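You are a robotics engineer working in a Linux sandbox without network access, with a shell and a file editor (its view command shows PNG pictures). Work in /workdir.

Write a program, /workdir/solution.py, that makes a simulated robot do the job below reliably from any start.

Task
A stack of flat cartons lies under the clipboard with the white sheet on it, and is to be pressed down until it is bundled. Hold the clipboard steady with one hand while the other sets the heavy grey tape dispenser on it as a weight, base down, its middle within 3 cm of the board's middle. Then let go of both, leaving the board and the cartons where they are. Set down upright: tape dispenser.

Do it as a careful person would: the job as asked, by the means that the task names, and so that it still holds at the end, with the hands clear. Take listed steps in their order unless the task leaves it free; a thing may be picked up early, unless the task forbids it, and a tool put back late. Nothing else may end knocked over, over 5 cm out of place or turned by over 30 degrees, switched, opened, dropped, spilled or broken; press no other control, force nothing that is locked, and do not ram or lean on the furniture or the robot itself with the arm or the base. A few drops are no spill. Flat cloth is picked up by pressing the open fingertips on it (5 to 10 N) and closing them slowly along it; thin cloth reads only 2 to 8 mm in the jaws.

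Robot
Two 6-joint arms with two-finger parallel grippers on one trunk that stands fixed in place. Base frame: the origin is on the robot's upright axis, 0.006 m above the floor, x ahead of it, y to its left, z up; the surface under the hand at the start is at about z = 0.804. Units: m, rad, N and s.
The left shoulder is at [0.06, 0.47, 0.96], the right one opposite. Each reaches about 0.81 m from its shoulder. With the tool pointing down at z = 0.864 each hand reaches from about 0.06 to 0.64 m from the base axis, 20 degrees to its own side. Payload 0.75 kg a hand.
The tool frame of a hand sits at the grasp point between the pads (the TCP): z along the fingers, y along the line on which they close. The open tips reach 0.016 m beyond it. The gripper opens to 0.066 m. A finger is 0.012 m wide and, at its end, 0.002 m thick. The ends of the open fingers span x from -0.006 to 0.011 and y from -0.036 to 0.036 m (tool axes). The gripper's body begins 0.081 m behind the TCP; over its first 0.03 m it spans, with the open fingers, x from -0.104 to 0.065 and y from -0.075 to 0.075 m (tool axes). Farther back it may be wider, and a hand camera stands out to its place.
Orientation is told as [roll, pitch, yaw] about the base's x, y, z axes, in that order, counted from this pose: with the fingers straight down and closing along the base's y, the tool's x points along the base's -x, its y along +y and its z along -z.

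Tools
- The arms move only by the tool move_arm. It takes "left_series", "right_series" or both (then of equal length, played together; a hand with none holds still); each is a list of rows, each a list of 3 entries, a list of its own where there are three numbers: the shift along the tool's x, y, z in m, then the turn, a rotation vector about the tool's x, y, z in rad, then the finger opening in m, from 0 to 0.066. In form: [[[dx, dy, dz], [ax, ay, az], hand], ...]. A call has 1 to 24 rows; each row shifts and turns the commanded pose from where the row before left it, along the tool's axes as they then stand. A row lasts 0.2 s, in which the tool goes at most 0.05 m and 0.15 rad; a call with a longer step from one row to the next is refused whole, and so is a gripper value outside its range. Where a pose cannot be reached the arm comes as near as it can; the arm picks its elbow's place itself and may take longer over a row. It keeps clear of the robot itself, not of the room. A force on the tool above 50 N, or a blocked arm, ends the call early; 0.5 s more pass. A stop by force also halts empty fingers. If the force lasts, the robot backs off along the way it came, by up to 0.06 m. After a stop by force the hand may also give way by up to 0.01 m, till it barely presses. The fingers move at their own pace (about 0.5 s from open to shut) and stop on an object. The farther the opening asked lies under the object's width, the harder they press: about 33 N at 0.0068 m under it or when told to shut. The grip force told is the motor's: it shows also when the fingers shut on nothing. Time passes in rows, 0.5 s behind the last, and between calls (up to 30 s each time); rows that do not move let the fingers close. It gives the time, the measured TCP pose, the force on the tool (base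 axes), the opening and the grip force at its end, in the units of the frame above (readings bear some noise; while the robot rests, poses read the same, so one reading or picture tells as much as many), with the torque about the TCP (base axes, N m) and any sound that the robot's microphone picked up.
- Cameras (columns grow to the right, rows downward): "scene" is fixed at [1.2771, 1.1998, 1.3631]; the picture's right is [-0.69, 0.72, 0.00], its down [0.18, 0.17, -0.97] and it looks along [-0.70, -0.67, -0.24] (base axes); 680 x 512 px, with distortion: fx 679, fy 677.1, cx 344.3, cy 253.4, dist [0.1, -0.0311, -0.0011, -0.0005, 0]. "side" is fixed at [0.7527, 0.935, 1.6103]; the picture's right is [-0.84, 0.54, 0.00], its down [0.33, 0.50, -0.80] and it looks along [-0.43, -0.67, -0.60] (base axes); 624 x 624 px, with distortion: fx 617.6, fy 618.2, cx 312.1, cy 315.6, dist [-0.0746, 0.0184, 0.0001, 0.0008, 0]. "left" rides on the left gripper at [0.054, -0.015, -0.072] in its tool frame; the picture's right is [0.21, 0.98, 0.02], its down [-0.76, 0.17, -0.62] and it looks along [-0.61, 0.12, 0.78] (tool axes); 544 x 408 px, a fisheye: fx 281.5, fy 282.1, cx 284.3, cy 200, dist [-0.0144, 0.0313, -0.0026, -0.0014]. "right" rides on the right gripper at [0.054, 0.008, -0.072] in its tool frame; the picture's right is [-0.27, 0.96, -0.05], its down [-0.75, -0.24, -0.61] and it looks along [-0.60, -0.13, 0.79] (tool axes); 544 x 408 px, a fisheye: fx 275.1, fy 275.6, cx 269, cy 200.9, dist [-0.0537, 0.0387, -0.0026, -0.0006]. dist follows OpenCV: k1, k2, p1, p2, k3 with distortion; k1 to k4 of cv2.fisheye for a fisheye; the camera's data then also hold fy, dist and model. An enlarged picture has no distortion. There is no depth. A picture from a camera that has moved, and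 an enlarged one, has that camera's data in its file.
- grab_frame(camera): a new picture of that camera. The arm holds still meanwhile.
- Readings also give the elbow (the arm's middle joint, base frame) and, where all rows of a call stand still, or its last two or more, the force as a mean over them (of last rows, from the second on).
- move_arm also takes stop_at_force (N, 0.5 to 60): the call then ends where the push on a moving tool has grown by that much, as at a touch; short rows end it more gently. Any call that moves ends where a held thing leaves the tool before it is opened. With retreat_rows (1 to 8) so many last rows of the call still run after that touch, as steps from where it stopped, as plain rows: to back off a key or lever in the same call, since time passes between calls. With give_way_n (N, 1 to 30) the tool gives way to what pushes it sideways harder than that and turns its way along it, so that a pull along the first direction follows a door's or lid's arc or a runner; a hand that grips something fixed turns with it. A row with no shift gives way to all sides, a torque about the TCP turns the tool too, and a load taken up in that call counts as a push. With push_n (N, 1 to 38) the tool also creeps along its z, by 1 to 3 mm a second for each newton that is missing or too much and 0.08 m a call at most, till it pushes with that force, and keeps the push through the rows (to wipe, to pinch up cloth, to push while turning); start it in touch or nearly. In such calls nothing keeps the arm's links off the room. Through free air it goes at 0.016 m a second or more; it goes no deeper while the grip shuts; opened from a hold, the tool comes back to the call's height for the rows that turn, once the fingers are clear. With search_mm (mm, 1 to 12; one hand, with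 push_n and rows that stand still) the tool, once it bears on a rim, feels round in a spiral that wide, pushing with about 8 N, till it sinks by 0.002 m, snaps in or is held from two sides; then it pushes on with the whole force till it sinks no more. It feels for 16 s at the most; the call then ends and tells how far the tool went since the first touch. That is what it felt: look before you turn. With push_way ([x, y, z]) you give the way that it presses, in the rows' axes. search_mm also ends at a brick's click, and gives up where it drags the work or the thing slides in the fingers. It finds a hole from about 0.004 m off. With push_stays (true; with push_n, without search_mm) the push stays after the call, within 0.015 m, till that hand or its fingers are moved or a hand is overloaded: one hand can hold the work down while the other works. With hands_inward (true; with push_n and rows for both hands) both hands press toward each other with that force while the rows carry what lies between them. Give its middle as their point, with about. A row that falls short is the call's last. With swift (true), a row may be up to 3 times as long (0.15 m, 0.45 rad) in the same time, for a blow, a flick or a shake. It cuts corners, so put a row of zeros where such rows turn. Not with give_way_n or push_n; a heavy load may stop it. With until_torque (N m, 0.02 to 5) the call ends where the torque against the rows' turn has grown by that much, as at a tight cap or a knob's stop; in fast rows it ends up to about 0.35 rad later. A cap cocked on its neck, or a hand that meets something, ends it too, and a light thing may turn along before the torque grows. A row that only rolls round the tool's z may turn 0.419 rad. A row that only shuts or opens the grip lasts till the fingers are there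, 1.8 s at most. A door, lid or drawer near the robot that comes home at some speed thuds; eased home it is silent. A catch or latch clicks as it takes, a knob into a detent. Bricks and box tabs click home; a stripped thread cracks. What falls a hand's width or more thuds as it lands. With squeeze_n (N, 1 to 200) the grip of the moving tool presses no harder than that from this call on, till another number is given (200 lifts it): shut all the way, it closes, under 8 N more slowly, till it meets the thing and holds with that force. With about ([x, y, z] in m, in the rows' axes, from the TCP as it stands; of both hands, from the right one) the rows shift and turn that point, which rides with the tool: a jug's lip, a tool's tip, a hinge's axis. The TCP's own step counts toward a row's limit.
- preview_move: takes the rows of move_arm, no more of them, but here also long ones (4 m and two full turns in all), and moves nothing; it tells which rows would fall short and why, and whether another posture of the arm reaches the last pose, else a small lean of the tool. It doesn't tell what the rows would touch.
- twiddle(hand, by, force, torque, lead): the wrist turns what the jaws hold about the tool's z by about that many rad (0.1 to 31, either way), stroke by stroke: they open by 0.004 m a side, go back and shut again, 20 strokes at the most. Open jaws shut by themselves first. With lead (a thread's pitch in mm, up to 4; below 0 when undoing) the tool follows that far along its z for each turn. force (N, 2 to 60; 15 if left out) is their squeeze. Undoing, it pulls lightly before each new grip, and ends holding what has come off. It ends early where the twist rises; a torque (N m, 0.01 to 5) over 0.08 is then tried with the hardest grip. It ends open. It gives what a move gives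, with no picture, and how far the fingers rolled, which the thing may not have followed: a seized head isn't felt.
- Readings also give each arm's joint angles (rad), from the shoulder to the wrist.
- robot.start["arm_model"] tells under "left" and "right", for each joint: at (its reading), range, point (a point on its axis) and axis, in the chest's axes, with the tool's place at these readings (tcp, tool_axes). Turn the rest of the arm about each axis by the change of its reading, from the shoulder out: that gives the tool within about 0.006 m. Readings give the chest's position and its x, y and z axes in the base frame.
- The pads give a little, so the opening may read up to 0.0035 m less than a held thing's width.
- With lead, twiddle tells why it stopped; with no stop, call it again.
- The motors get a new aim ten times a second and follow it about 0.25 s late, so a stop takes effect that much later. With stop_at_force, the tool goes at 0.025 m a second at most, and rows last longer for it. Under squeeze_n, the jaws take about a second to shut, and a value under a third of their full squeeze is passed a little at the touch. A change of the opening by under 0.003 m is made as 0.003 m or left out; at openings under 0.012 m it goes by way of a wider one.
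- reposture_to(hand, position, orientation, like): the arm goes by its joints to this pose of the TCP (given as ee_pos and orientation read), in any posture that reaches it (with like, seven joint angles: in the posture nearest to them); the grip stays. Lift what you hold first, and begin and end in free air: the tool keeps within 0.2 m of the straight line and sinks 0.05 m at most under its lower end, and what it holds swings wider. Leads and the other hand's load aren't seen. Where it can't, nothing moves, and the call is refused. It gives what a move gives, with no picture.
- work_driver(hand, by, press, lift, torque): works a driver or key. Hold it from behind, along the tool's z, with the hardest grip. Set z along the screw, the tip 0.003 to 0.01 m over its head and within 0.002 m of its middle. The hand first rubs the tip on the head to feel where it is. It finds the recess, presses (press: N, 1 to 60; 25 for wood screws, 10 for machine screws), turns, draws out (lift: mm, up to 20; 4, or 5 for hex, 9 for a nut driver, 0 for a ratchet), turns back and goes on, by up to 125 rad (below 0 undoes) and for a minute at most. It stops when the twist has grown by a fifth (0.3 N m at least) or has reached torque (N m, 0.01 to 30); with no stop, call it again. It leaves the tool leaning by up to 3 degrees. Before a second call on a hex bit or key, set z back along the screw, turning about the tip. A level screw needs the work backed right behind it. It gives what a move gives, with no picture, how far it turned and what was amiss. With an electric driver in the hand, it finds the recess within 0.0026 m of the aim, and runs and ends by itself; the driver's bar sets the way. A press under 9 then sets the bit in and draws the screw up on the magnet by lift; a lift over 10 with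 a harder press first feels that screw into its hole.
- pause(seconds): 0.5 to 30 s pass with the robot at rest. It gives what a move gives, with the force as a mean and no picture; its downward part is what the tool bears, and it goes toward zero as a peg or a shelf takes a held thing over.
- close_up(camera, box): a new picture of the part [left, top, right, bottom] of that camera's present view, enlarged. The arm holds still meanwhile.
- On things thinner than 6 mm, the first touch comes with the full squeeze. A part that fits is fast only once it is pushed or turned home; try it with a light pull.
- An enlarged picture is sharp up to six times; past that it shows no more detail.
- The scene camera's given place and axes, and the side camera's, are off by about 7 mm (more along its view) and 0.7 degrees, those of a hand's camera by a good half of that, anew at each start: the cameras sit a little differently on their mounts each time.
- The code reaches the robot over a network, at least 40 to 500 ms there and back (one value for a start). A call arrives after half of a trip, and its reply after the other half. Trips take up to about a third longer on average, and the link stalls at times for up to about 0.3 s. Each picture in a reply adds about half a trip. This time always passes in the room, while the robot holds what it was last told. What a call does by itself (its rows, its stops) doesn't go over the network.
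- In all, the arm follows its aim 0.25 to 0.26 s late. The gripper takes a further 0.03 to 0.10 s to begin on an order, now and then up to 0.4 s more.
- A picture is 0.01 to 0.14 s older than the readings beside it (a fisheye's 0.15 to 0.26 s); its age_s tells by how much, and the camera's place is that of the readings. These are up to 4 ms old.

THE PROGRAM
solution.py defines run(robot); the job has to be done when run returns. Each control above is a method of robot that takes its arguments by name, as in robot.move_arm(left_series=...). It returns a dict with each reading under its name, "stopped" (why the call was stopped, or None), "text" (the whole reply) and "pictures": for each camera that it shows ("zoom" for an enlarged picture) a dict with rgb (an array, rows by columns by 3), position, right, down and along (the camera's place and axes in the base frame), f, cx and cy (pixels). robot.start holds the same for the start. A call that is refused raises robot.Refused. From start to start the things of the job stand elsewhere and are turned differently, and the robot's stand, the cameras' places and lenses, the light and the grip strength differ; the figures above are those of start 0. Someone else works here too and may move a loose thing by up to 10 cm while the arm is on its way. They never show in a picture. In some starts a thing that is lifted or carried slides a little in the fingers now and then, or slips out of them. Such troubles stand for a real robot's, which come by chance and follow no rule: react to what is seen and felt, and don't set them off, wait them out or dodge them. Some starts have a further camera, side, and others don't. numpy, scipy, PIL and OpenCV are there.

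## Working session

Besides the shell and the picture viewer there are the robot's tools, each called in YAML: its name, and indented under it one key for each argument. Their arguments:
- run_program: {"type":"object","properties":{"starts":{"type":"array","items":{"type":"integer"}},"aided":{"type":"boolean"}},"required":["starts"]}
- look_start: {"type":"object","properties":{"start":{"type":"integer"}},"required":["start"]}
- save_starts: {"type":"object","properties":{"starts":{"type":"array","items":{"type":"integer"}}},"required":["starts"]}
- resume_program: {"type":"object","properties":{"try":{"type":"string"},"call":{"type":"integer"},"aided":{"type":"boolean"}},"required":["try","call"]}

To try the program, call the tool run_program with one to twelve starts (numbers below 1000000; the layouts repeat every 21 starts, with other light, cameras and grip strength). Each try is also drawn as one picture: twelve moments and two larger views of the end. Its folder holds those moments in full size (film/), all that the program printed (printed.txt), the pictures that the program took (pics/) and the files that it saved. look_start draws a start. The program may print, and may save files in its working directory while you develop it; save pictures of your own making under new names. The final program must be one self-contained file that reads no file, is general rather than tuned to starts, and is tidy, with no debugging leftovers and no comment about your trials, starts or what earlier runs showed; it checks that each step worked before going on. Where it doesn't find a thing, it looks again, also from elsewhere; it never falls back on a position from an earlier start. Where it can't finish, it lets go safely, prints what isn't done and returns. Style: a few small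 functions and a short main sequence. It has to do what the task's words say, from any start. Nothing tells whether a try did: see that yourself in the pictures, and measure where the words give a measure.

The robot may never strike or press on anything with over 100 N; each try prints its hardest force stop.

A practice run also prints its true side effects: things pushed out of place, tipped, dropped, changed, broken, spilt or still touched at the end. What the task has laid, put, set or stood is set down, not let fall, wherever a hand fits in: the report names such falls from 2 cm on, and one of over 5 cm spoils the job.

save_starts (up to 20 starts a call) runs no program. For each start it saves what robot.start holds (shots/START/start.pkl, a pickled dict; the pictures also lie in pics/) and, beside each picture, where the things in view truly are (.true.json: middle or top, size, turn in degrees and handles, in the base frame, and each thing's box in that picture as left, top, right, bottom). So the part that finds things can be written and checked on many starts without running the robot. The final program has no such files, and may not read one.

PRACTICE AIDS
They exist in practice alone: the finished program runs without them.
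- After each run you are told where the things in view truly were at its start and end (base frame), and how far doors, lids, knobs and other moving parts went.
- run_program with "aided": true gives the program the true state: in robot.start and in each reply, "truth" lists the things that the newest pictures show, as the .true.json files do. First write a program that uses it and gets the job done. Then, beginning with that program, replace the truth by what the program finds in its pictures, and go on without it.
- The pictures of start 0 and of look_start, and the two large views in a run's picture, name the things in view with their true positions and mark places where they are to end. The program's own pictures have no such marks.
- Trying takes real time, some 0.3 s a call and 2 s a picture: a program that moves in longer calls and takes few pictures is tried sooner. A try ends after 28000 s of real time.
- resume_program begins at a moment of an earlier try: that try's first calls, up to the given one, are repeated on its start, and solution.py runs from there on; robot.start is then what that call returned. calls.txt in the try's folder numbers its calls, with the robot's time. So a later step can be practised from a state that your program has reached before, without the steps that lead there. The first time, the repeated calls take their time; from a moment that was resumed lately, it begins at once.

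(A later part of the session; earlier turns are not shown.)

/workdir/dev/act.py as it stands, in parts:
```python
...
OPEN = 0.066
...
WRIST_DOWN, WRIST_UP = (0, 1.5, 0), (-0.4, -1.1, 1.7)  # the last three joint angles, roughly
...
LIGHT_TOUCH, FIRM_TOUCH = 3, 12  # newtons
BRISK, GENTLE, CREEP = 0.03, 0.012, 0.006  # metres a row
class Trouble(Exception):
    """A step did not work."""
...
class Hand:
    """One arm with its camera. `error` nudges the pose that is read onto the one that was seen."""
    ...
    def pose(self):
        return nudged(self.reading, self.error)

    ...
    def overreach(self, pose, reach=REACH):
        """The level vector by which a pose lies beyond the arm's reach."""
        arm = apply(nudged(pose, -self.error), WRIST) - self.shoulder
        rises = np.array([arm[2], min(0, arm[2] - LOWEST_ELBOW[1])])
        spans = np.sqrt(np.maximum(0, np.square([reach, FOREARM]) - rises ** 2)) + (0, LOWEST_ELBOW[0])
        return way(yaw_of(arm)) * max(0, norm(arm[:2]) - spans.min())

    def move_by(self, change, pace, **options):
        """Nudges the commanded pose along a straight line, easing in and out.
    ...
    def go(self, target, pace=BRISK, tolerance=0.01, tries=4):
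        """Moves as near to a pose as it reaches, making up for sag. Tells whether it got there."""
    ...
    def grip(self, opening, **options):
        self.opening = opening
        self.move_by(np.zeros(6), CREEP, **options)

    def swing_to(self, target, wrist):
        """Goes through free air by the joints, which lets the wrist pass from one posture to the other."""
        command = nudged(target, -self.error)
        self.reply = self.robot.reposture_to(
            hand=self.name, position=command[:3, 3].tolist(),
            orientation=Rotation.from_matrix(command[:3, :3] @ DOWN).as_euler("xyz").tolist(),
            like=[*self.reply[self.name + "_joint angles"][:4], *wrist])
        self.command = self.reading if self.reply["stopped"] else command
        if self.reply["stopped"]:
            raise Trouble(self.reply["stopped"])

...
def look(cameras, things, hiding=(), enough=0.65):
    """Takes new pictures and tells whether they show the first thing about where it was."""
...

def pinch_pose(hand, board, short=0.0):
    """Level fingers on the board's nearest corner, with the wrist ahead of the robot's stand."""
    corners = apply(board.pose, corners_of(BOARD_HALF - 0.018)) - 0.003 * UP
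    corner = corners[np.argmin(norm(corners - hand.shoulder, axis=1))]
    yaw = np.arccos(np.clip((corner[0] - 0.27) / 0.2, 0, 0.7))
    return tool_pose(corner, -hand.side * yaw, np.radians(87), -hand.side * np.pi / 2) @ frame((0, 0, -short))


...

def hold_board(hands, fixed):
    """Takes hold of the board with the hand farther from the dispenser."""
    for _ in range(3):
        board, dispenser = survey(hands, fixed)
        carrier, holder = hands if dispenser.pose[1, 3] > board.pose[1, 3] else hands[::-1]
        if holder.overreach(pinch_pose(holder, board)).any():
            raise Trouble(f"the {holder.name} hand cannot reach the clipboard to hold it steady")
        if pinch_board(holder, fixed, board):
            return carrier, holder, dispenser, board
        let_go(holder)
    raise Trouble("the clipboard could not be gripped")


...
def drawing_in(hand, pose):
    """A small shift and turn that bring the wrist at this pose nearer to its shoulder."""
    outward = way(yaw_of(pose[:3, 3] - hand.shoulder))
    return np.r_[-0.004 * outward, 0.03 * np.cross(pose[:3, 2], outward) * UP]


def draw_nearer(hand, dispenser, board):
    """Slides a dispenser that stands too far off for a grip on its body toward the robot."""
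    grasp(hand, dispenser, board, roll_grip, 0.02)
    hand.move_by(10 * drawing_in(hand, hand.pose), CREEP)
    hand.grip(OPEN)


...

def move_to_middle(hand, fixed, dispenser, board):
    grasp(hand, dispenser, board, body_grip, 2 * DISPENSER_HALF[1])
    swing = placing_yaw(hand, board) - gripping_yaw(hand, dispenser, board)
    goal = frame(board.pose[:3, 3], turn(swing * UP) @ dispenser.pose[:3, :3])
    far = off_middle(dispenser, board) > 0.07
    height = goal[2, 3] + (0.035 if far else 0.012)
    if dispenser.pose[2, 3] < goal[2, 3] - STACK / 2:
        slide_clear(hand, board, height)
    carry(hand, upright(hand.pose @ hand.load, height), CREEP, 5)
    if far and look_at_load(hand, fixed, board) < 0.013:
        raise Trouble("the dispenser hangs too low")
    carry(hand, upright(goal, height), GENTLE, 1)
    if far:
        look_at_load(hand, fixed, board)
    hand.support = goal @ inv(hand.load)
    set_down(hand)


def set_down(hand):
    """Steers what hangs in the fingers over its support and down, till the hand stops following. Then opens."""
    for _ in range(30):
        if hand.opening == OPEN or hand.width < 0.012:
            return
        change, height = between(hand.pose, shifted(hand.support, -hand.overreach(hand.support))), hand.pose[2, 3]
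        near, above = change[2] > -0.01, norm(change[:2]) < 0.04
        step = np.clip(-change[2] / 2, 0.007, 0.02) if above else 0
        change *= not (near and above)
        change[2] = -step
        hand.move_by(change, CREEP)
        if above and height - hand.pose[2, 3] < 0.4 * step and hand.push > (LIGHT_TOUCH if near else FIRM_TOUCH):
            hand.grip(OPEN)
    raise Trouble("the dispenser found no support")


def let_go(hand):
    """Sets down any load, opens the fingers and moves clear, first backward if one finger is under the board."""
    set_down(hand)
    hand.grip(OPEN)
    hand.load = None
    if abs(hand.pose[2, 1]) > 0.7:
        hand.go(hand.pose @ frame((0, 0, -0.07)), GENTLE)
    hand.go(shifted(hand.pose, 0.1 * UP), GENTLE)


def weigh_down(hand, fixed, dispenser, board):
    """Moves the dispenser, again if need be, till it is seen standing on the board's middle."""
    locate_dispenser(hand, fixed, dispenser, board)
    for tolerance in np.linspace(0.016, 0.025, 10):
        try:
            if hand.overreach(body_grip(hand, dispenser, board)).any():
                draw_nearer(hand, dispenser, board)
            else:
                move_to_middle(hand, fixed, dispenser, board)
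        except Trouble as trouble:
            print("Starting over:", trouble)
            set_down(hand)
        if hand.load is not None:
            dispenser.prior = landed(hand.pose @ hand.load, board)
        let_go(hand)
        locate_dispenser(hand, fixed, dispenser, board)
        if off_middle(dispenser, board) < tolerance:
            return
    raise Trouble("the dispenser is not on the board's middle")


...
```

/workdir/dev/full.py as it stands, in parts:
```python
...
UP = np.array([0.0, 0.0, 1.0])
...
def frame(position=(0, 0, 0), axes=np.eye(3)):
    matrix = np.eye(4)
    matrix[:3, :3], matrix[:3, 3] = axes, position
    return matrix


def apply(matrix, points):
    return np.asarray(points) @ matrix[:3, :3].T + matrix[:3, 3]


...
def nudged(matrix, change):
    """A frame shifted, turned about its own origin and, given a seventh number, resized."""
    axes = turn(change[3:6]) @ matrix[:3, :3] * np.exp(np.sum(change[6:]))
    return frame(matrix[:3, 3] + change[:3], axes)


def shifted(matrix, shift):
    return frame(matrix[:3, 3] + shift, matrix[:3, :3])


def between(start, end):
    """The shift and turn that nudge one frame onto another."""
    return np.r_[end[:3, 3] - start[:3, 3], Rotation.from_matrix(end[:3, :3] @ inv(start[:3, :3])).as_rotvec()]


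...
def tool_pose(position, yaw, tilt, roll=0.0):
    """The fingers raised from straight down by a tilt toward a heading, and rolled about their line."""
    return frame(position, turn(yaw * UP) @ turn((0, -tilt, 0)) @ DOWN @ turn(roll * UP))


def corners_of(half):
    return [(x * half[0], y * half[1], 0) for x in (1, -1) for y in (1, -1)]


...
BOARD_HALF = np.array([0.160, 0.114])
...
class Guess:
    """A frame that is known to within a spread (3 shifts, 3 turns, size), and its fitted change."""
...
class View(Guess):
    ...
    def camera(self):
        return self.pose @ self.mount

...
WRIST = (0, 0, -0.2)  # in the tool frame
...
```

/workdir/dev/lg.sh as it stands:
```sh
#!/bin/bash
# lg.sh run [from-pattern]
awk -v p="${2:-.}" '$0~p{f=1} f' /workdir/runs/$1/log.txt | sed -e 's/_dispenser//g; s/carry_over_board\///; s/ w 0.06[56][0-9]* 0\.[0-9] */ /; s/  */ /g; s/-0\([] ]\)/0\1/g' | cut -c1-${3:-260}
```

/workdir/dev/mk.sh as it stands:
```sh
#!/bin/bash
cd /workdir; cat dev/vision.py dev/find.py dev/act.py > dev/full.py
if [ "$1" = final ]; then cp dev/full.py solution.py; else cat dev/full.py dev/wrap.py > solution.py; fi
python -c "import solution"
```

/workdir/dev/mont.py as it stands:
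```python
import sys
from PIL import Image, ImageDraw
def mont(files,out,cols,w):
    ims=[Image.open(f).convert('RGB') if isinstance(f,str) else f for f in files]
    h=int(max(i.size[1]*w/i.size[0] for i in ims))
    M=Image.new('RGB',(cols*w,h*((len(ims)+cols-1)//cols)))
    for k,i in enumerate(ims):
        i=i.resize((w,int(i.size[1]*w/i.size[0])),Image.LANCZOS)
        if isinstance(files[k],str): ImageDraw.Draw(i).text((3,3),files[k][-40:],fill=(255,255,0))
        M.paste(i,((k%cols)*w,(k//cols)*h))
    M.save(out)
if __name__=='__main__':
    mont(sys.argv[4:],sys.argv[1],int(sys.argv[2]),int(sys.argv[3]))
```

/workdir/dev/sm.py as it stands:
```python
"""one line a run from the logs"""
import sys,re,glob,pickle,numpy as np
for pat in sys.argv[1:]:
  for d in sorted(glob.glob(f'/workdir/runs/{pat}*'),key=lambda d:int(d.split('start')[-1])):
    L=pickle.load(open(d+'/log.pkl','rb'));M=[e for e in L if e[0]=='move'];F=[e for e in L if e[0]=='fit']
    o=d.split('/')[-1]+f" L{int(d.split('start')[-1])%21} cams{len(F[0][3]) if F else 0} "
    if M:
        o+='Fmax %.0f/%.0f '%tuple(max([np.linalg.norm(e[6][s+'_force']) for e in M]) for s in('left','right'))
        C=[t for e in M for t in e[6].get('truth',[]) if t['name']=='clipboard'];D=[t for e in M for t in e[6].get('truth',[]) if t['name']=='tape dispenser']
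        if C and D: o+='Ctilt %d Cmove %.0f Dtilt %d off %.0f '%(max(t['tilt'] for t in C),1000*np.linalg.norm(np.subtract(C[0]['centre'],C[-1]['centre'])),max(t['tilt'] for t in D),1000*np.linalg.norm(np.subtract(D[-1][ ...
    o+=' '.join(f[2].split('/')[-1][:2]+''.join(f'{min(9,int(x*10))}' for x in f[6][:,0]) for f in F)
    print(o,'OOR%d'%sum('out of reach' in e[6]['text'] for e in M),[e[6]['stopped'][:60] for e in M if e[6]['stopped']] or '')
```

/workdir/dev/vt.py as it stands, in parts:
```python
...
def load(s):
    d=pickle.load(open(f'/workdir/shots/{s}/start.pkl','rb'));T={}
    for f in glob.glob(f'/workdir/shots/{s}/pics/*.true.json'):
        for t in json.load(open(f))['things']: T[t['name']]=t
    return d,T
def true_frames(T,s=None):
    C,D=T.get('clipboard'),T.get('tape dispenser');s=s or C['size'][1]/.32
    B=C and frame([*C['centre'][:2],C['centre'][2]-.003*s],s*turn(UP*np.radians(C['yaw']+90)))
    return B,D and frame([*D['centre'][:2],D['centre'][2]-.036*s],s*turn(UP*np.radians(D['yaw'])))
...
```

```bash
cd /workdir && python dev/sm.py 013; grep -h SWING runs/013*/log.txt | cut -c1-200; dev/lg.sh 013_start10 grasp/grip 300 | sed 's/weigh_down\///; s/move_to_middle/mtm/; s/hand out of reach, approached as far as the arm can//; s/the commanded pose is now the measured one//' | head -24
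```

```text
013_start10 L10 cams4 Fmax 49/20 Ctilt 1 Cmove 0 Dtilt 26 off 347 su9999 pi999 pi9 lo9 gr8 gr8 lo2 lo3 lo2 lo3 lo2 lo2 OOR0 ['stopped in row 17 (left hand): the held thing left the tool;', 'stopped in row 2 (left hand): the force on the tool passed i']
013_start13 L13 cams4 Fmax 26/18 Ctilt 0 Cmove 0 Dtilt 0 off 359 su9099 OOR0 
013_start27 L6 cams4 Fmax 25/19 Ctilt 0 Cmove 0 Dtilt 7 off 1 su9999 pi999 pi9 lo8 gr9 gr8 lo98 lo88 lo8 8 OOR0 
013_start36 L15 cams4 Fmax 37/20 Ctilt 1 Cmove 0 Dtilt 7 off 3 su9999 pi999 pi9 lo8 gr8 gr8 lo9 gr5 lo9 gr8 gr8 lo9 gr8 gr8 lo88 lo78 lo7 7 OOR7 ['stopped in row 19 (left hand): the force on the tool passed ', 'stopped in row 9 (left hand): the held thing left the tool; ', 'stopped in row 20 (left hand): the force on the tool passed ']
5 19s r hold_board/pinch_board SWING at [369.1 -172.7 972.0] miss[0.8 1.5 -13.8][-1.4 1.7 0.3] [0.682, 0.11, 0.0, 2.552, -0.223, -1.004, 1.611]  
51 106s l own/locate_dispenser/go_to_lookout SWING at [299.8 184.3 1087.8] miss[1.9 -2.3 -22.2][2.6 2.2 -0.3] [0.956, 0.017, 0.0, 1.499, -0.122, 1.548, 0.396]   T[290 191 1065] y-26.0 t26
57 120s l own/locate_dispenser/go_to_lookout SWING at [410.7 342.4 1086.5] miss[3.0 -1.1 -23.5][1.1 3.4 -0.3] [0.417, -0.024, 0.0, 1.553, -0.079, 1.494, 0.176]   T[396 340 1064] y-9.0 t25
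64 134s l own/locate_dispenser/go_to_lookout SWING at [324.4 733.0 1087.7] miss[2.7 1.3 -22.3][-2.5 2.3 -0.5] [-0.799, -0.077, 0.0, 1.613, 0.063, 1.463, -0.365]   T[315 709 1064] y27.0 t23
5 20s r hold_board/pinch_board SWING at [393.7 -137.4 979.7] miss[-0.2 2.7 -17.2][-1.7 1.7 0.2] [0.773, 0.159, 0.0, 2.391, -0.033, -0.892, 1.618]  
5 19s r hold_board/pinch_board SWING at [373.7 -277.8 1010.6] miss[0.6 0.6 -0.5][-0.3 -0.1 0.1] [0.262, -0.117, 0.0, 2.697, -0.646, -1.105, 1.908]  
29 58s l igh_down/mtm/grasp/grip by [0 0 0] at [372.8 273.1 721.5] lag [1 0 4] F [-8 4 12] w 0.0536 33.4 T[376 253 722] y-86.0 t0
30 62s l mtm/carry by [0 0 124] at [369.8 275.2 770.7] miss[-3.0 2.1 -74.5][0.7 1.2 0.1] lag [0 0 0] F [1 0 0] w 0.0174 32.7 stopped in row 17 (left hand): the held thing left the tool;  T[369 260 724] y-86.0 t3
31 65s l set_down by [3 -2 -20] at [371.2 272.0 761.4] lag [-2 -1 11] F [-13 14 28] w 0.0174 32.9 T[371 260 723] y-87.0 t2
32 67s l set_down by [2 1 -20] at [370.0 267.5 744.7] lag [-4 -7 14] F [-28 13 38] w 0.0174 33.0 T[371 259 722] y-87.0 t0
33 68s l set_down by [3 6 -12] at [369.7 267.5 744.9] lag [0 0 0] F [-2 4 9] w 0.0174 33.3 stopped in row 2 (left hand): the force on the tool passed its limit at 53 N (the readings are from after the stop);  
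34 70s l set_down by [3 6 -12] at [369.9 267.6 744.5] lag [-3 -5 11] F [-19 13 33] w 0.0174 32.7 
35 76s l set_down/grip by [0 0 0] at [370.1 267.5 744.5] lag [-3 -6 11] F [-15 10 33] w 0.0174 0.1 
36 77s l let_go/grip by [0 0 0] at [370.1 267.5 744.5] lag [-3 -6 11] F [-14 9 33] w 0.0174 0.0 
37 82s l let_go by [0 0 100] at [365.5 275.6 820.1] miss[-4.6 8.1 -24.4][2.2 2.5 1.1] lag [-7 3 -13] F [4 -2 -16] w 0.0174 0.0 T[363 272 795] y-86.0 t4
38 83s l let_go by [5 -8 24] at [369.8 269.6 842.3] miss[-0.3 2.1 -2.2][0.1 0.1 0.3] lag [-8 5 -15] F [1 -1 -15] w 0.0174 0.0 T[368 265 817] y-87.0 t1
39 86s l locate by [-1 53 15] at [369.4 322.2 859.5] miss[0.8 -0.9 2.6][-0.3 0.6 -1.4] lag [-7 4 -13] F [0 2 -17] w 0.0174 0.2 T[367 328 836] y-88.0 t21
 FIT 40 locate [0.30 0.98] views [-1.1 3.3 -4.3][2.7 0.5 0.3] things [386.0 263.0 696.9]y-90.8 t0.0 s0.924 [484.5 11.9 785.6]y-86.3 t0.0 s0.924 
44 95s l locate by [-1 1 -3] at [372.3 320.9 859.3] miss[3.7 -2.2 2.4][-0.1 -0.5 -0.2] lag [-3 2 -10] F [7 -2 -14] w 0.0177 0.0 T[370 327 836] y-86.0 t21
 FIT 45 locate [0.31 0.97] views [1.9 3.2 -4.4][2.8 0.6 -0.3] things [397.5 262.0 696.9]y-86.2 t0.0 s0.924 [484.5 11.9 785.6]y-86.3 t0.0 s0.924 T[370 328 836] y-86.0 t21
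49 103s l locate by [-4 2 -2] at [368.1 322.7 856.6] miss[-0.5 -0.4 -0.3][-0.1 0.2 -0.1] lag [-4 1 -11] F [6 -4 -14] w 0.0177 0.0 T[366 329 833] y-86.0 t21
 FIT 50 locate [0.28 0.98] views [-1.7 2.4 -4.1][3.0 -0.1 0.5] things [387.8 261.7 696.9]y-88.3 t0.0 s0.924 [484.5 11.9 785.6]y-86.3 t0.0 s0.924 T[366 330 833] y-86.0 t21
51 106s l own/locate/go_to_lookout SWING at [299.8 184.3 1087.8] miss[1.9 -2.3 -22.2][2.6 2.2 -0.3] [0.956, 0.017, 0.0, 1.499, -0.122, 1.548, 0.396] T[290 191 1065] y-26.0 t26
55 117s l locate by [69 139 -231] at [363.8 326.2 874.0] miss[-4.8 3.1 17.1][-6.2 1.1 0.4] lag [-3 1 -5] F [3 -1 0] w 0.0177 0.0 T[361 329 850] y-87.0 t14
 FIT 56 locate [0.30 0.52] views [-2.3 1.9 -2.9][2.8 -0.2 -0.0] things [382.3 256.8 696.9]y-90.2 t0.0 s0.924 [484.5 11.9 785.6]y-86.3 t0.0 s0.924 
57 120s l own/locate/go_to_lookout SWING at [410.7 342.4 1086.5] miss[3.0 -1.1 -23.5][1.1 3.4 -0.3] [0.417, -0.024, 0.0, 1.553, -0.079, 1.494, 0.176] T[396 340 1064] y-9.0 t25
62 132s l locate by [-42 -19 -230] at [362.8 324.8 875.6] miss[-5.8 1.7 18.7][-7.6 0.8 0.4] lag [-3 1 -5] F [3 0 1] w 0.0177 0.0 T[360 327 851] y-87.0 t13
 FIT 63 locate [0.26 0.35] views [0.5 1.2 -1.5][1.8 2.4 -0.1] things [384.6 260.2 696.9]y-84.1 t0.0 s0.924 [484.5 11.9 785.6]y-86.3 t0.0 s0.924 
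64 134s l own/locate/go_to_lookout SWING at [324.4 733.0 1087.7] miss[2.7 1.3 -22.3][-2.5 2.3 -0.5] [-0.799, -0.077, 0.0, 1.613, 0.063, 1.463, -0.365] T[315 709 1064] y27.0 t23
69 148s l locate by [44 -410 -231] at [359.3 325.3 871.7] miss[-9.3 2.2 14.8][-8.4 2.3 0.6] lag [-7 4 -8] F [-13 5 -6] w 0.0177 0.1 T[356 327 847] y-87.0 t12
```

View /workdir/runs/013_start10/film.png

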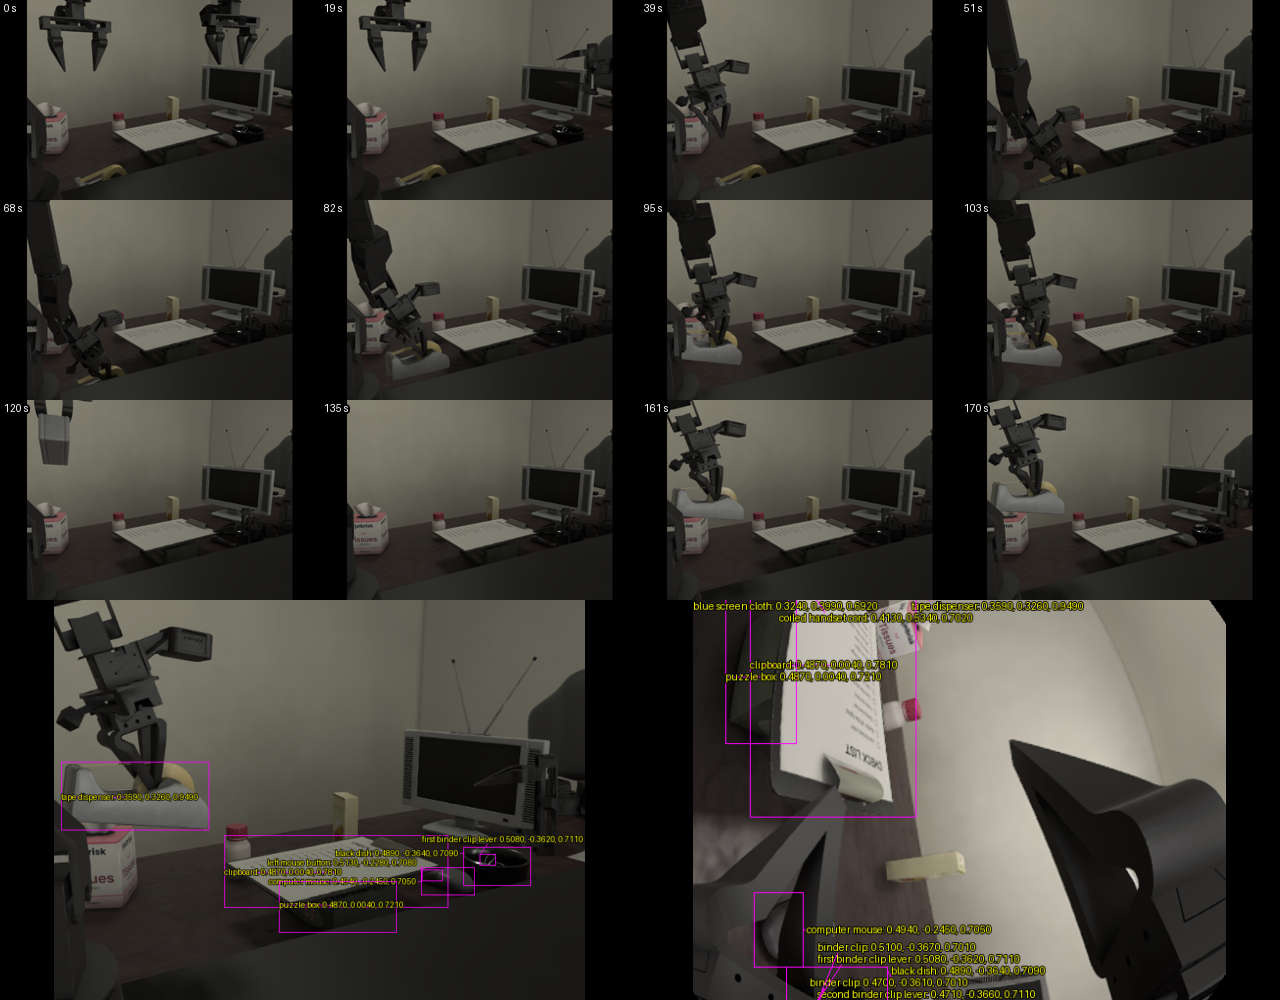

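```bash
cd /workdir && dev/lg.sh 013_start36 weigh_down 300 | sed 's/weigh_down\///; s/move_to_middle/mtm/; s/hand out of reach, approached as far as the arm can//; s/the commanded pose is now the measured one//; s/(the readings are from after the stop)//' | grep -B2 -A2 -E 'stopped|short by' | cut -c1-250; python - <<'E'
import pickle,numpy as np,sys
sys.path.insert(0,'/workdir/dev')
from full import *
for e in pickle.load(open('runs/013_start36/log.pkl','rb')):
    if e[0]=='move' and (e[6]['stopped'] or 'out of reach' in e[6]['text']): print(e[1],e[2],'%.3f'%norm(apply(e[4],WRIST)-(.06,.47,.96)),e[6][e[2]+'_joint angles'])
E
```

```text
59 129s l mtm/grasp by [0 0 -13] at [598.2 168.0 748.2] miss[0.8 -0.0 -0.9][0.0 -0.2 -0.1] lag [-1 -3 3] F [-12 3 8] 
60 130s l igh_down/mtm/grasp/grip by [0 0 0] at [598.4 168.2 748.2] lag [0 -3 3] F [-16 4 10] w 0.0557 32.9 
61 135s l mtm/carry by [0 0 128] at [583.9 172.9 751.0] miss[-14.5 4.7 -125.1][2.4 4.6 0.1] lag [0 0 0] F [-1 2 -1] w 0.0557 32.8 stopped in row 19 (left hand): the force on the tool passed its limit at 50 N ; the commanded pose is now the 
63 143s l mtm/carry by [14 -5 125] at [586.3 169.8 791.8] miss[-12.1 1.6 -84.3][1.7 3.4 -0.8] lag [0 0 0] F [5 0 0] w 0.018 33.3 stopped in row 9 (left hand): the held thing left the tool;  T[589 143 754] y-65.0 t2
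64 146s l set_down by [12 -2 -20] at [599.6 164.8 789.9] lag [1 -3 18] F [-24 9 17] w 0.018 33.2 T[602 136 753] y-64.0 t0 C[525 -114 813] y174.0 t0
65 148s l set_down/grip by [0 0 0] at [598.7 166.5 778.7] lag [0 -2 7] F [-14 4 7] T[603 136 753] y-64.0 t0 C[525 -114 814] y174.0 t1
--
82 180s l mtm/grasp by [0 0 -12] at [598.5 167.7 749.3] miss[0.4 0.1 0.2][-0.0 -0.1 0.0] lag [-1 -1 6] F [-16 6 10] 
83 182s l igh_down/mtm/grasp/grip by [0 0 0] at [598.8 167.8 749.2] lag [0 -1 5] F [-18 7 9] w 0.0557 33.3 C[525 -113 814] y174.0 t0
84 186s l mtm/carry by [0 0 128] at [585.7 172.4 752.5] miss[-13.1 4.6 -124.6][2.5 4.2 0.0] lag [0 0 0] F [0 0 0] w 0.0557 32.8 stopped in row 20 (left hand): the force on the tool passed its limit at 50 N ; the commanded pose is now the me
87 201s l mtm/carry by [13 -5 125] at [590.5 171.8 839.6] miss[-8.3 4.0 -37.5][1.5 3.7 0.0] lag [-8 4 -37] F [0 -1 -17] w 0.0557 33.5 T[597 142 836] y-64.0 t2
88 204s l mtm/carry by [8 -4 37] at [600.5 168.6 875.3] miss[1.7 0.8 -1.8][-0.2 0.3 -0.5] lag [-7 5 -39] F [2 1 -16] w 0.0557 32.6 T[608 138 872] y-64.0 t2
--
 FIT 106 locate [0.78 1.00] views [9.9 -8.3 9.8][-1.9 -1.1 0.5] things [518.4 -110.4 810.9]y-51.3 t0.0 s0.968 [519.5 -113.2 810.9]y-95.3 t0.0 s0.968 
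107 241s r let_go/grip by [0 0 0] at [415.4 -242.3 809.0] lag [-2 -2 -2] F [1 -1 -1] T[525 -111 844] y-52.0 t0 C[525 -114 814] y174.0 t0
108 243s r let_go by [-49 -50 3] at [384.8 -276.8 816.0] miss[18.4 15.4 3.6][0.3 -0.6 0.0] lag [-2 -2 -2] F [7 4 3] ['right : row 7 (row 7: joint 5 at its end (1 is at the shoulder); short by 0.006 m and 0.0 rad)'] 
109 244s r let_go by [-18 -15 -4] at [381.5 -279.8 815.0] miss[15.1 12.4 2.6][-0.2 -0.2 0.1] lag [-2 -2 -2] F [5 4 -2] ['right : row 2 (row 2: joint 5 at its end (1 is at the shoulder); short by 0.008 m and 0.0 rad)'] 
110 245s r let_go by [-15 -12 -3] at [378.9 -283.1 814.3] miss[12.5 9.1 1.9][-0.2 0.4 0.1] lag [-2 -2 -2] F [5 2 -4] ['right : row 2 (row 2: joint 5 at its end (1 is at the shoulder); short by 0.011 m and 0.0 rad)'] 
111 246s r let_go by [-12 -9 -2] at [377.2 -285.5 814.3] miss[10.8 6.7 1.9][-0.5 0.3 0.6] lag [-2 -2 -2] F [5 3 -5] ['right : row 2 (row 2: joint 5 at its end (1 is at the shoulder); short by 0.009 m and 0.017 rad)'] 
112 250s r let_go by [0 0 100] at [377.7 -285.0 909.5] miss[0.5 0.5 -4.8][-0.3 0.7 0.0] lag [-2 -1 -7] F [6 2 -19] 
 FIT 113 [0.79 1.00] views [0.5 -0.8 2.8][0.3 0.4 0.2] things [519.8 -112.0 810.9]y-51.1 t0.0 s0.968 [519.5 -113.2 810.9]y-95.3 t0.0 s0.968 
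12 right 0.922 [0.248, 0.82, 0.0, 2.606, -0.539, -1.824, 1.386]
13 right 0.921 [0.253, 0.831, 0.0, 2.602, -0.525, -1.826, 1.381]
14 right 0.922 [0.251, 0.852, 0.0, 2.59, -0.536, -1.831, 1.374]
61 left 0.497 [0.312, 0.955, 0.0, 1.414, 1.648, 0.644, -1.976]
63 left 0.493 [0.314, 0.869, 0.0, 1.436, 1.593, 0.651, -1.913]
84 left 0.497 [0.309, 0.951, 0.0, 1.412, 1.63, 0.646, -1.97]
108 right 0.917 [0.278, 0.864, 0.0, 2.545, -0.497, -1.826, 1.4]
109 right 0.920 [0.267, 0.864, 0.0, 2.559, -0.508, -1.827, 1.388]
110 right 0.922 [0.255, 0.866, 0.0, 2.571, -0.524, -1.827, 1.386]
111 right 0.925 [0.237, 0.866, 0.0, 2.576, -0.55, -1.827, 1.372]
```

```bash
cd /workdir && cat > solution.py <<'E'
import numpy as np
from scipy.spatial.transform import Rotation
def run(robot):
    r=robot.start
    R=Rotation.from_euler('xyz',r['left_orientation']).as_matrix()@np.diag([-1.,1,-1])
    def mv(dz,n):
        sh=np.diff(np.sin(np.linspace(0,np.pi/2,n+1))**2)
        r=robot.move_arm(left_series=[[(np.array([0,0,dz*s])@R).tolist(),[0,0,0],0] for s in sh])
        t=[t for t in r.get('truth',[]) if t['name']=='tape dispenser']
        print(dz,r['left_ee_pos'],r['left_force'],r['left_wrist_torque'],r['left_joint angles'][1:],r['left_width'],t and t[0]['centre'][2],(r['stopped'] or '')[:18])
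    for i in range(12): mv(.01,3)
    mv(-.12,24)
    mv(.12,24)
    mv(-.06,24)
E
```

```text
(no output)
```

resume_program:
  try: "013_start36"
  call: 83
  aided: true

```text
start 36: the program ran to its end; ended at 207 s after 15 calls; force stops 5, the hardest at 50 N; side effects: tape dispenser is still touched; clipboard is still touched; picture: runs/014_start36/film.png
truly, at the start (base frame, m): tape dispenser middle [0.551, 0.149, 0.753], turned -106.0 degrees; clipboard middle [0.525, -0.114, 0.814], turned 174.0 degrees; puzzle box middle [0.525, -0.114, 0.752], turned 174.0 degrees; left mouse button middle [0.51, -0.356, 0.738], slid to -0.0 (shut 0.0, open 0.001); computer mouse middle [0.488, -0.37, 0.735], turned -90.0 degrees; mouse wheel middle [0.514, -0.37, 0.74], turned to 0.0 degrees (shut 0.0, open 360.0); blue screen cloth middle [0.428, 0.319, 0.722], its own corners [[0.511, 0.388, 0.722], [0.363, 0.401, 0.721], [0.35, 0.255, 0.721], [0.496, 0.241, 0.721]], 100% lying open; right mouse button middle [0.511, -0.384, 0.739], slid to -0.0 (shut 0.0, open 0.001); second binder clip lever middle [0.443, -0.49, 0.741], turned to -0.0 degrees (shut 0.0, open 38.0); binder clip middle [0.443, -0.484, 0.731], turned 0.0 degrees; black dish middle [0.462, -0.491, 0.739], turned 174.0 degrees; first binder clip lever middle [0.482, -0.492, 0.741], turned to -0.0 degrees (shut 0.0, open 38.0); red jar lid middle [0.711, 0.242, 0.813], turned -116.0 degrees; top desk drawer middle [0.513, 0.045, 0.591], slid to 0.0 (shut 0.0, open 0.367)
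truly, at the end (base frame, m): tape dispenser middle [0.588, 0.139, 0.753], turned -65.0 degrees; clipboard middle [0.525, -0.113, 0.813], turned 174.0 degrees; white jar middle [0.711, 0.242, 0.769], turned -116.0 degrees; left mouse button middle [0.51, -0.356, 0.738], slid to -0.0 (shut 0.0, open 0.001); computer mouse middle [0.488, -0.37, 0.735], turned -90.0 degrees; puzzle box middle [0.524, -0.114, 0.752], turned 174.0 degrees; mouse wheel middle [0.514, -0.37, 0.74], turned to 0.0 degrees (shut 0.0, open 360.0); red jar lid middle [0.711, 0.242, 0.813], turned -116.0 degrees; right mouse button middle [0.511, -0.384, 0.739], slid to -0.0 (shut 0.0, open 0.001); top desk drawer middle [0.513, 0.045, 0.591], slid to 0.0 (shut 0.0, open 0.367); telephone flash key middle [0.672, 0.355, 0.753], slid to -0.0 (shut 0.0, open 0.002); blue screen cloth middle [0.428, 0.319, 0.722], its own corners [[0.511, 0.388, 0.722], [0.363, 0.401, 0.721], [0.35, 0.255, 0.721], [0.496, 0.241, 0.721]], 100% lying open; telephone number six key middle [0.737, 0.344, 0.753], slid to -0.0 (shut 0.0, open 0.002); telephone number three key middle [0.756, 0.342, 0.753], slid to -0.0 (shut 0.0, open 0.002); black dish middle [0.462, -0.491, 0.739], turned 174.0 degrees; telephone number five key middle [0.739, 0.364, 0.753], slid to -0.0 (shut 0.0, open 0.002)
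truly, parts that move: left mouse button slides from 0 (shut) to 1 (open) mm: -0 at the start, -0 to -0 on the way, -0 at the end; mouse wheel turns from 0 (shut) to 360 (open) degrees: 0 at the start, 0 to 0 on the way, 0 at the end; right mouse button slides from 0 (shut) to 1 (open) mm: -0 at the start, -0 to -0 on the way, -0 at the end; second binder clip lever turns from 0 (shut) to 38 (open) degrees: -0 at the start, -0 to -0 on the way, -0 at the end; first binder clip lever turns from 0 (shut) to 38 (open) degrees: -0 at the start, -0 to -0 on the way, -0 at the end; top desk drawer slides from 0 (shut) to 367 (open) mm: 0 at the start, 0 to 0 on the way, 0 at the end; keyboard esc key slides from 0 (shut) to 3 (open) mm: -0 at the start, -0 to -0 on the way, -0 at the end; keyboard tick key slides from 0 (shut) to 3 (open) mm: -0 at the start, -0 to -0 on the way, -0 at the end
0.01 [0.6138, 0.1664, 0.7609] [4.1, -1.9, -5.1] [-0.5, -0.4, -0.03] [0.997, 0.0, 1.372, 1.758, 0.66, -2.114] 0.0557 0.753 
0.01 [0.6117, 0.1669, 0.7612] [18.4, -6.6, -13.7] [-0.32, -0.15, -0.23] [0.99, 0.0, 1.379, 1.733, 0.654, -2.094] 0.0557 0.753 
0.01 [0.6092, 0.1678, 0.7618] [19.9, -6.3, -18.2] [-0.52, -0.08, -0.25] [0.979, 0.0, 1.388, 1.709, 0.651, -2.061] 0.0557 0.754 
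0.01 [0.6063, 0.1691, 0.7631] [20.1, -4.8, -21.1] [-0.34, 0.1, -0.25] [0.967, 0.0, 1.398, 1.684, 0.649, -2.033] 0.0557 0.755 
0.01 [0.6042, 0.1701, 0.764] [26.7, -8.7, -27.9] [-0.42, -0.01, -0.21] [0.958, 0.0, 1.407, 1.667, 0.648, -2.011] 0.0557 0.756 
0.01 [0.6027, 0.1707, 0.7648] [31.9, -11.2, -33.6] [-0.39, -0.05, -0.22] [0.951, 0.0, 1.412, 1.651, 0.646, -1.99] 0.0557 0.756 
0.01 [0.6018, 0.1708, 0.7646] [1.7, -0.9, -1.0] [0.09, 0.06, -0.12] [0.949, 0.0, 1.414, 1.642, 0.644, -1.986] 0.0557 0.756 stopped in row 3 (
0.01 [0.6009, 0.1709, 0.7638] [8.3, -2.7, -8.4] [-0.32, -0.22, 0.02] [0.949, 0.0, 1.415, 1.635, 0.644, -1.974] 0.0557 0.755 
0.01 [0.5991, 0.1716, 0.763] [20.0, -6.7, -17.2] [-0.36, -0.13, -0.14] [0.946, 0.0, 1.415, 1.607, 0.644, -1.937] 0.0557 0.755 
0.01 [0.5964, 0.1726, 0.7645] [19.1, -6.5, -20.6] [-0.22, 0.07, -0.18] [0.937, 0.0, 1.422, 1.578, 0.644, -1.906] 0.0557 0.756 
0.01 [0.5967, 0.1724, 0.7736] [20.5, -6.4, -20.1] [-0.23, 0.09, -0.18] [0.915, 0.0, 1.428, 1.555, 0.646, -1.876] 0.0557 0.765 
0.01 [0.5979, 0.1724, 0.7834] [18.9, -4.9, -20.0] [-0.34, 0.15, -0.28] [0.894, 0.0, 1.429, 1.522, 0.644, -1.836] 0.0557 0.775 
-0.12 [0.6102, 0.1646, 0.7615] [3.0, -0.6, 0.1] [0.37, -0.17, 0.49] [0.995, 0.0, 1.377, 1.749, 0.675, -2.103] 0.0557 0.753 stopped in row 19 
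0.12 [0.5968, 0.1693, 0.7642] [-0.3, -0.2, -0.9] [-0.02, 0.06, -0.03] [0.949, 0.0, 1.419, 1.628, 0.663, -1.967] 0.0557 0.755 stopped in row 14 
-0.06 [0.6036, 0.1633, 0.7565] [-5.9, 2.7, 2.6] [0.04, -0.27, 0.31] [1.002, 0.0, 1.382, 1.733, 0.696, -2.093] 0.056 0.753 stopped in row 19
```

```bash
cd /workdir && python - <<'E'
s=open('dev/act.py').read()
def rep(a,b):
    global s
    assert s.count(a)==1,a
    s=s.replace(a,b)
a=s.index('def pinch_pose'); b=s.index('def hold_board')
s=s[:a]+'''def pinch_pose(hand, board):
    """Level fingers on the board's nearest corner, with the wrist ahead of the robot's stand."""
    corners = apply(board.pose, corners_of(BOARD_HALF - 0.018)) - 0.003 * UP
    corner = corners[np.argmin(norm(corners - hand.shoulder, axis=1))]
    yaw = np.arccos(np.clip((corner[0] - 0.27) / 0.2, 0, 0.7))
    return tool_pose(corner, -hand.side * yaw, np.radians(87), -hand.side * np.pi / 2)


def backed_off(pinch, height=0.0):
    """Short of a level pinch, with the wrist raised a little to keep it off its end stop."""
    return nudged(pinch, np.r_[height * UP - 0.06 * pinch[:3, 2], 0.14 * np.cross(UP, pinch[:3, 2])])


def pinch_board(hand, fixed, board):
    """Closes in on the corner, steering by the hand's camera. Tells whether the fingers hold it."""
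    hand.swing_to(backed_off(pinch_pose(hand, board), 0.18), WRIST_UP)
    for cameras, next_height in (([hand, *fixed], 0.065), ([hand], 0.0)):
        if not look(cameras, [board], enough=0.45):
            return False
        board.spread = np.zeros(7)
        if not hand.go(backed_off(pinch_pose(hand, board), next_height), GENTLE):
            return False
    hand.go(pinch_pose(hand, board), GENTLE, 0.002, 6)
    hand.grip(0, squeeze_n=15)
    return 0.0015 < hand.width < 0.012


'''+s[b:]
rep('''    def swing_to(''','''    def loosen(self):
        """Opens just enough to let go, so that fingertips beside the roll cannot jam against the walls."""
        self.grip(min(OPEN, self.width + 0.014))

    def swing_to(''')
rep('''    hand.move_by(10 * drawing_in(hand, hand.pose), CREEP)
    hand.grip(OPEN)
''','''    hand.move_by(10 * drawing_in(hand, hand.pose), CREEP)
    hand.loosen()
''')
a=s.index('def set_down'); b=s.index('def weigh_down')
s=s[:a]+'''def set_down(hand):
    """Steers what hangs in the fingers over its support and down, till that is felt. Then loosens the grip."""
    for _ in range(40):
        if hand.opening > 0 or hand.width < 0.012:
            return
        change, height = between(hand.pose, shifted(hand.support, -hand.overreach(hand.support))), hand.pose[2, 3]
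        above = norm(change[:2]) < 0.04
        near = above and change[2] > -0.01
        change *= not near
        change[2] = -0.007 * above
        hand.move_by(change, CREEP)
        stalled = height - hand.pose[2, 3] < 0.003
        if hand.push > (LIGHT_TOUCH if stalled and near else FIRM_TOUCH if stalled else 1.5 * FIRM_TOUCH):
            hand.loosen()
    raise Trouble("the dispenser found no support")


def let_go(hand):
    """Sets down any load, opens the fingers and moves clear, first backward if one finger is under the board."""
    set_down(hand)
    if hand.opening == 0 and abs(hand.pose[2, 1]) > 0.7:
        hand.grip(OPEN)
        hand.go(backed_off(hand.pose), GENTLE, 0.005)
    elif hand.opening == 0:
        hand.loosen()
    hand.go(shifted(hand.pose, 0.1 * UP), GENTLE)
    hand.grip(OPEN)
    hand.load = None


'''+s[b:]
open('dev/act.py','w').write(s)
E
dev/mk.sh; cat > dev/t10.py <<'E'
from rl import *
import vt
k=Hand.__new__(Hand);k.error=np.zeros(6);k.shoulder=np.array([.06,-.47,.96]);k.side=-1
def q6(P):
    a=apply(P,WRIST)-k.shoulder;w=norm(a);u=a/w;n=UP-u*u[2];n/=norm(n)
    x=(w*w+.306**2-.3**2)/(2*w);e=x*u+np.sqrt(.306**2-x*x)*n;f=(a-e)/.3
    return np.arccos(f@P[:3,2])
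for s in range(21):
    d,T=vt.load(s);B,D=vt.true_frames(T);P=pinch_pose(k,Guess(B))
    if s!=13: print(s,'%.2f %.2f %.2f'%(q6(P),q6(P@frame((0,0,-.06))),q6(backed_off(P))),end=' | ')
E
python dev/t10.py
```

```text
0 1.32 1.45 1.18 | 1 1.60 1.70 1.51 | 2 1.60 1.79 1.59 | 3 1.63 1.70 1.52 | 4 1.55 1.75 1.54 | 5 1.60 1.78 1.57 | 6 1.31 1.50 1.29 | 7 1.61 1.79 1.58 | 8 1.65 1.83 1.63 | 9 1.64 1.73 1.55 | 10 1.50 1.70 1.50 | 11 1.31 1.46 1.20 | 12 1.22 1.35 1.08 | 14 1.53 1.69 1.47 | 15 1.60 1.76 1.55 | 16 1.30 1.45 1.20 | 17 1.29 1.43 1.18 | 18 1.57 1.77 1.57 | 19 1.54 1.72 1.50 | 20 1.36 1.45 1.24 | 
```

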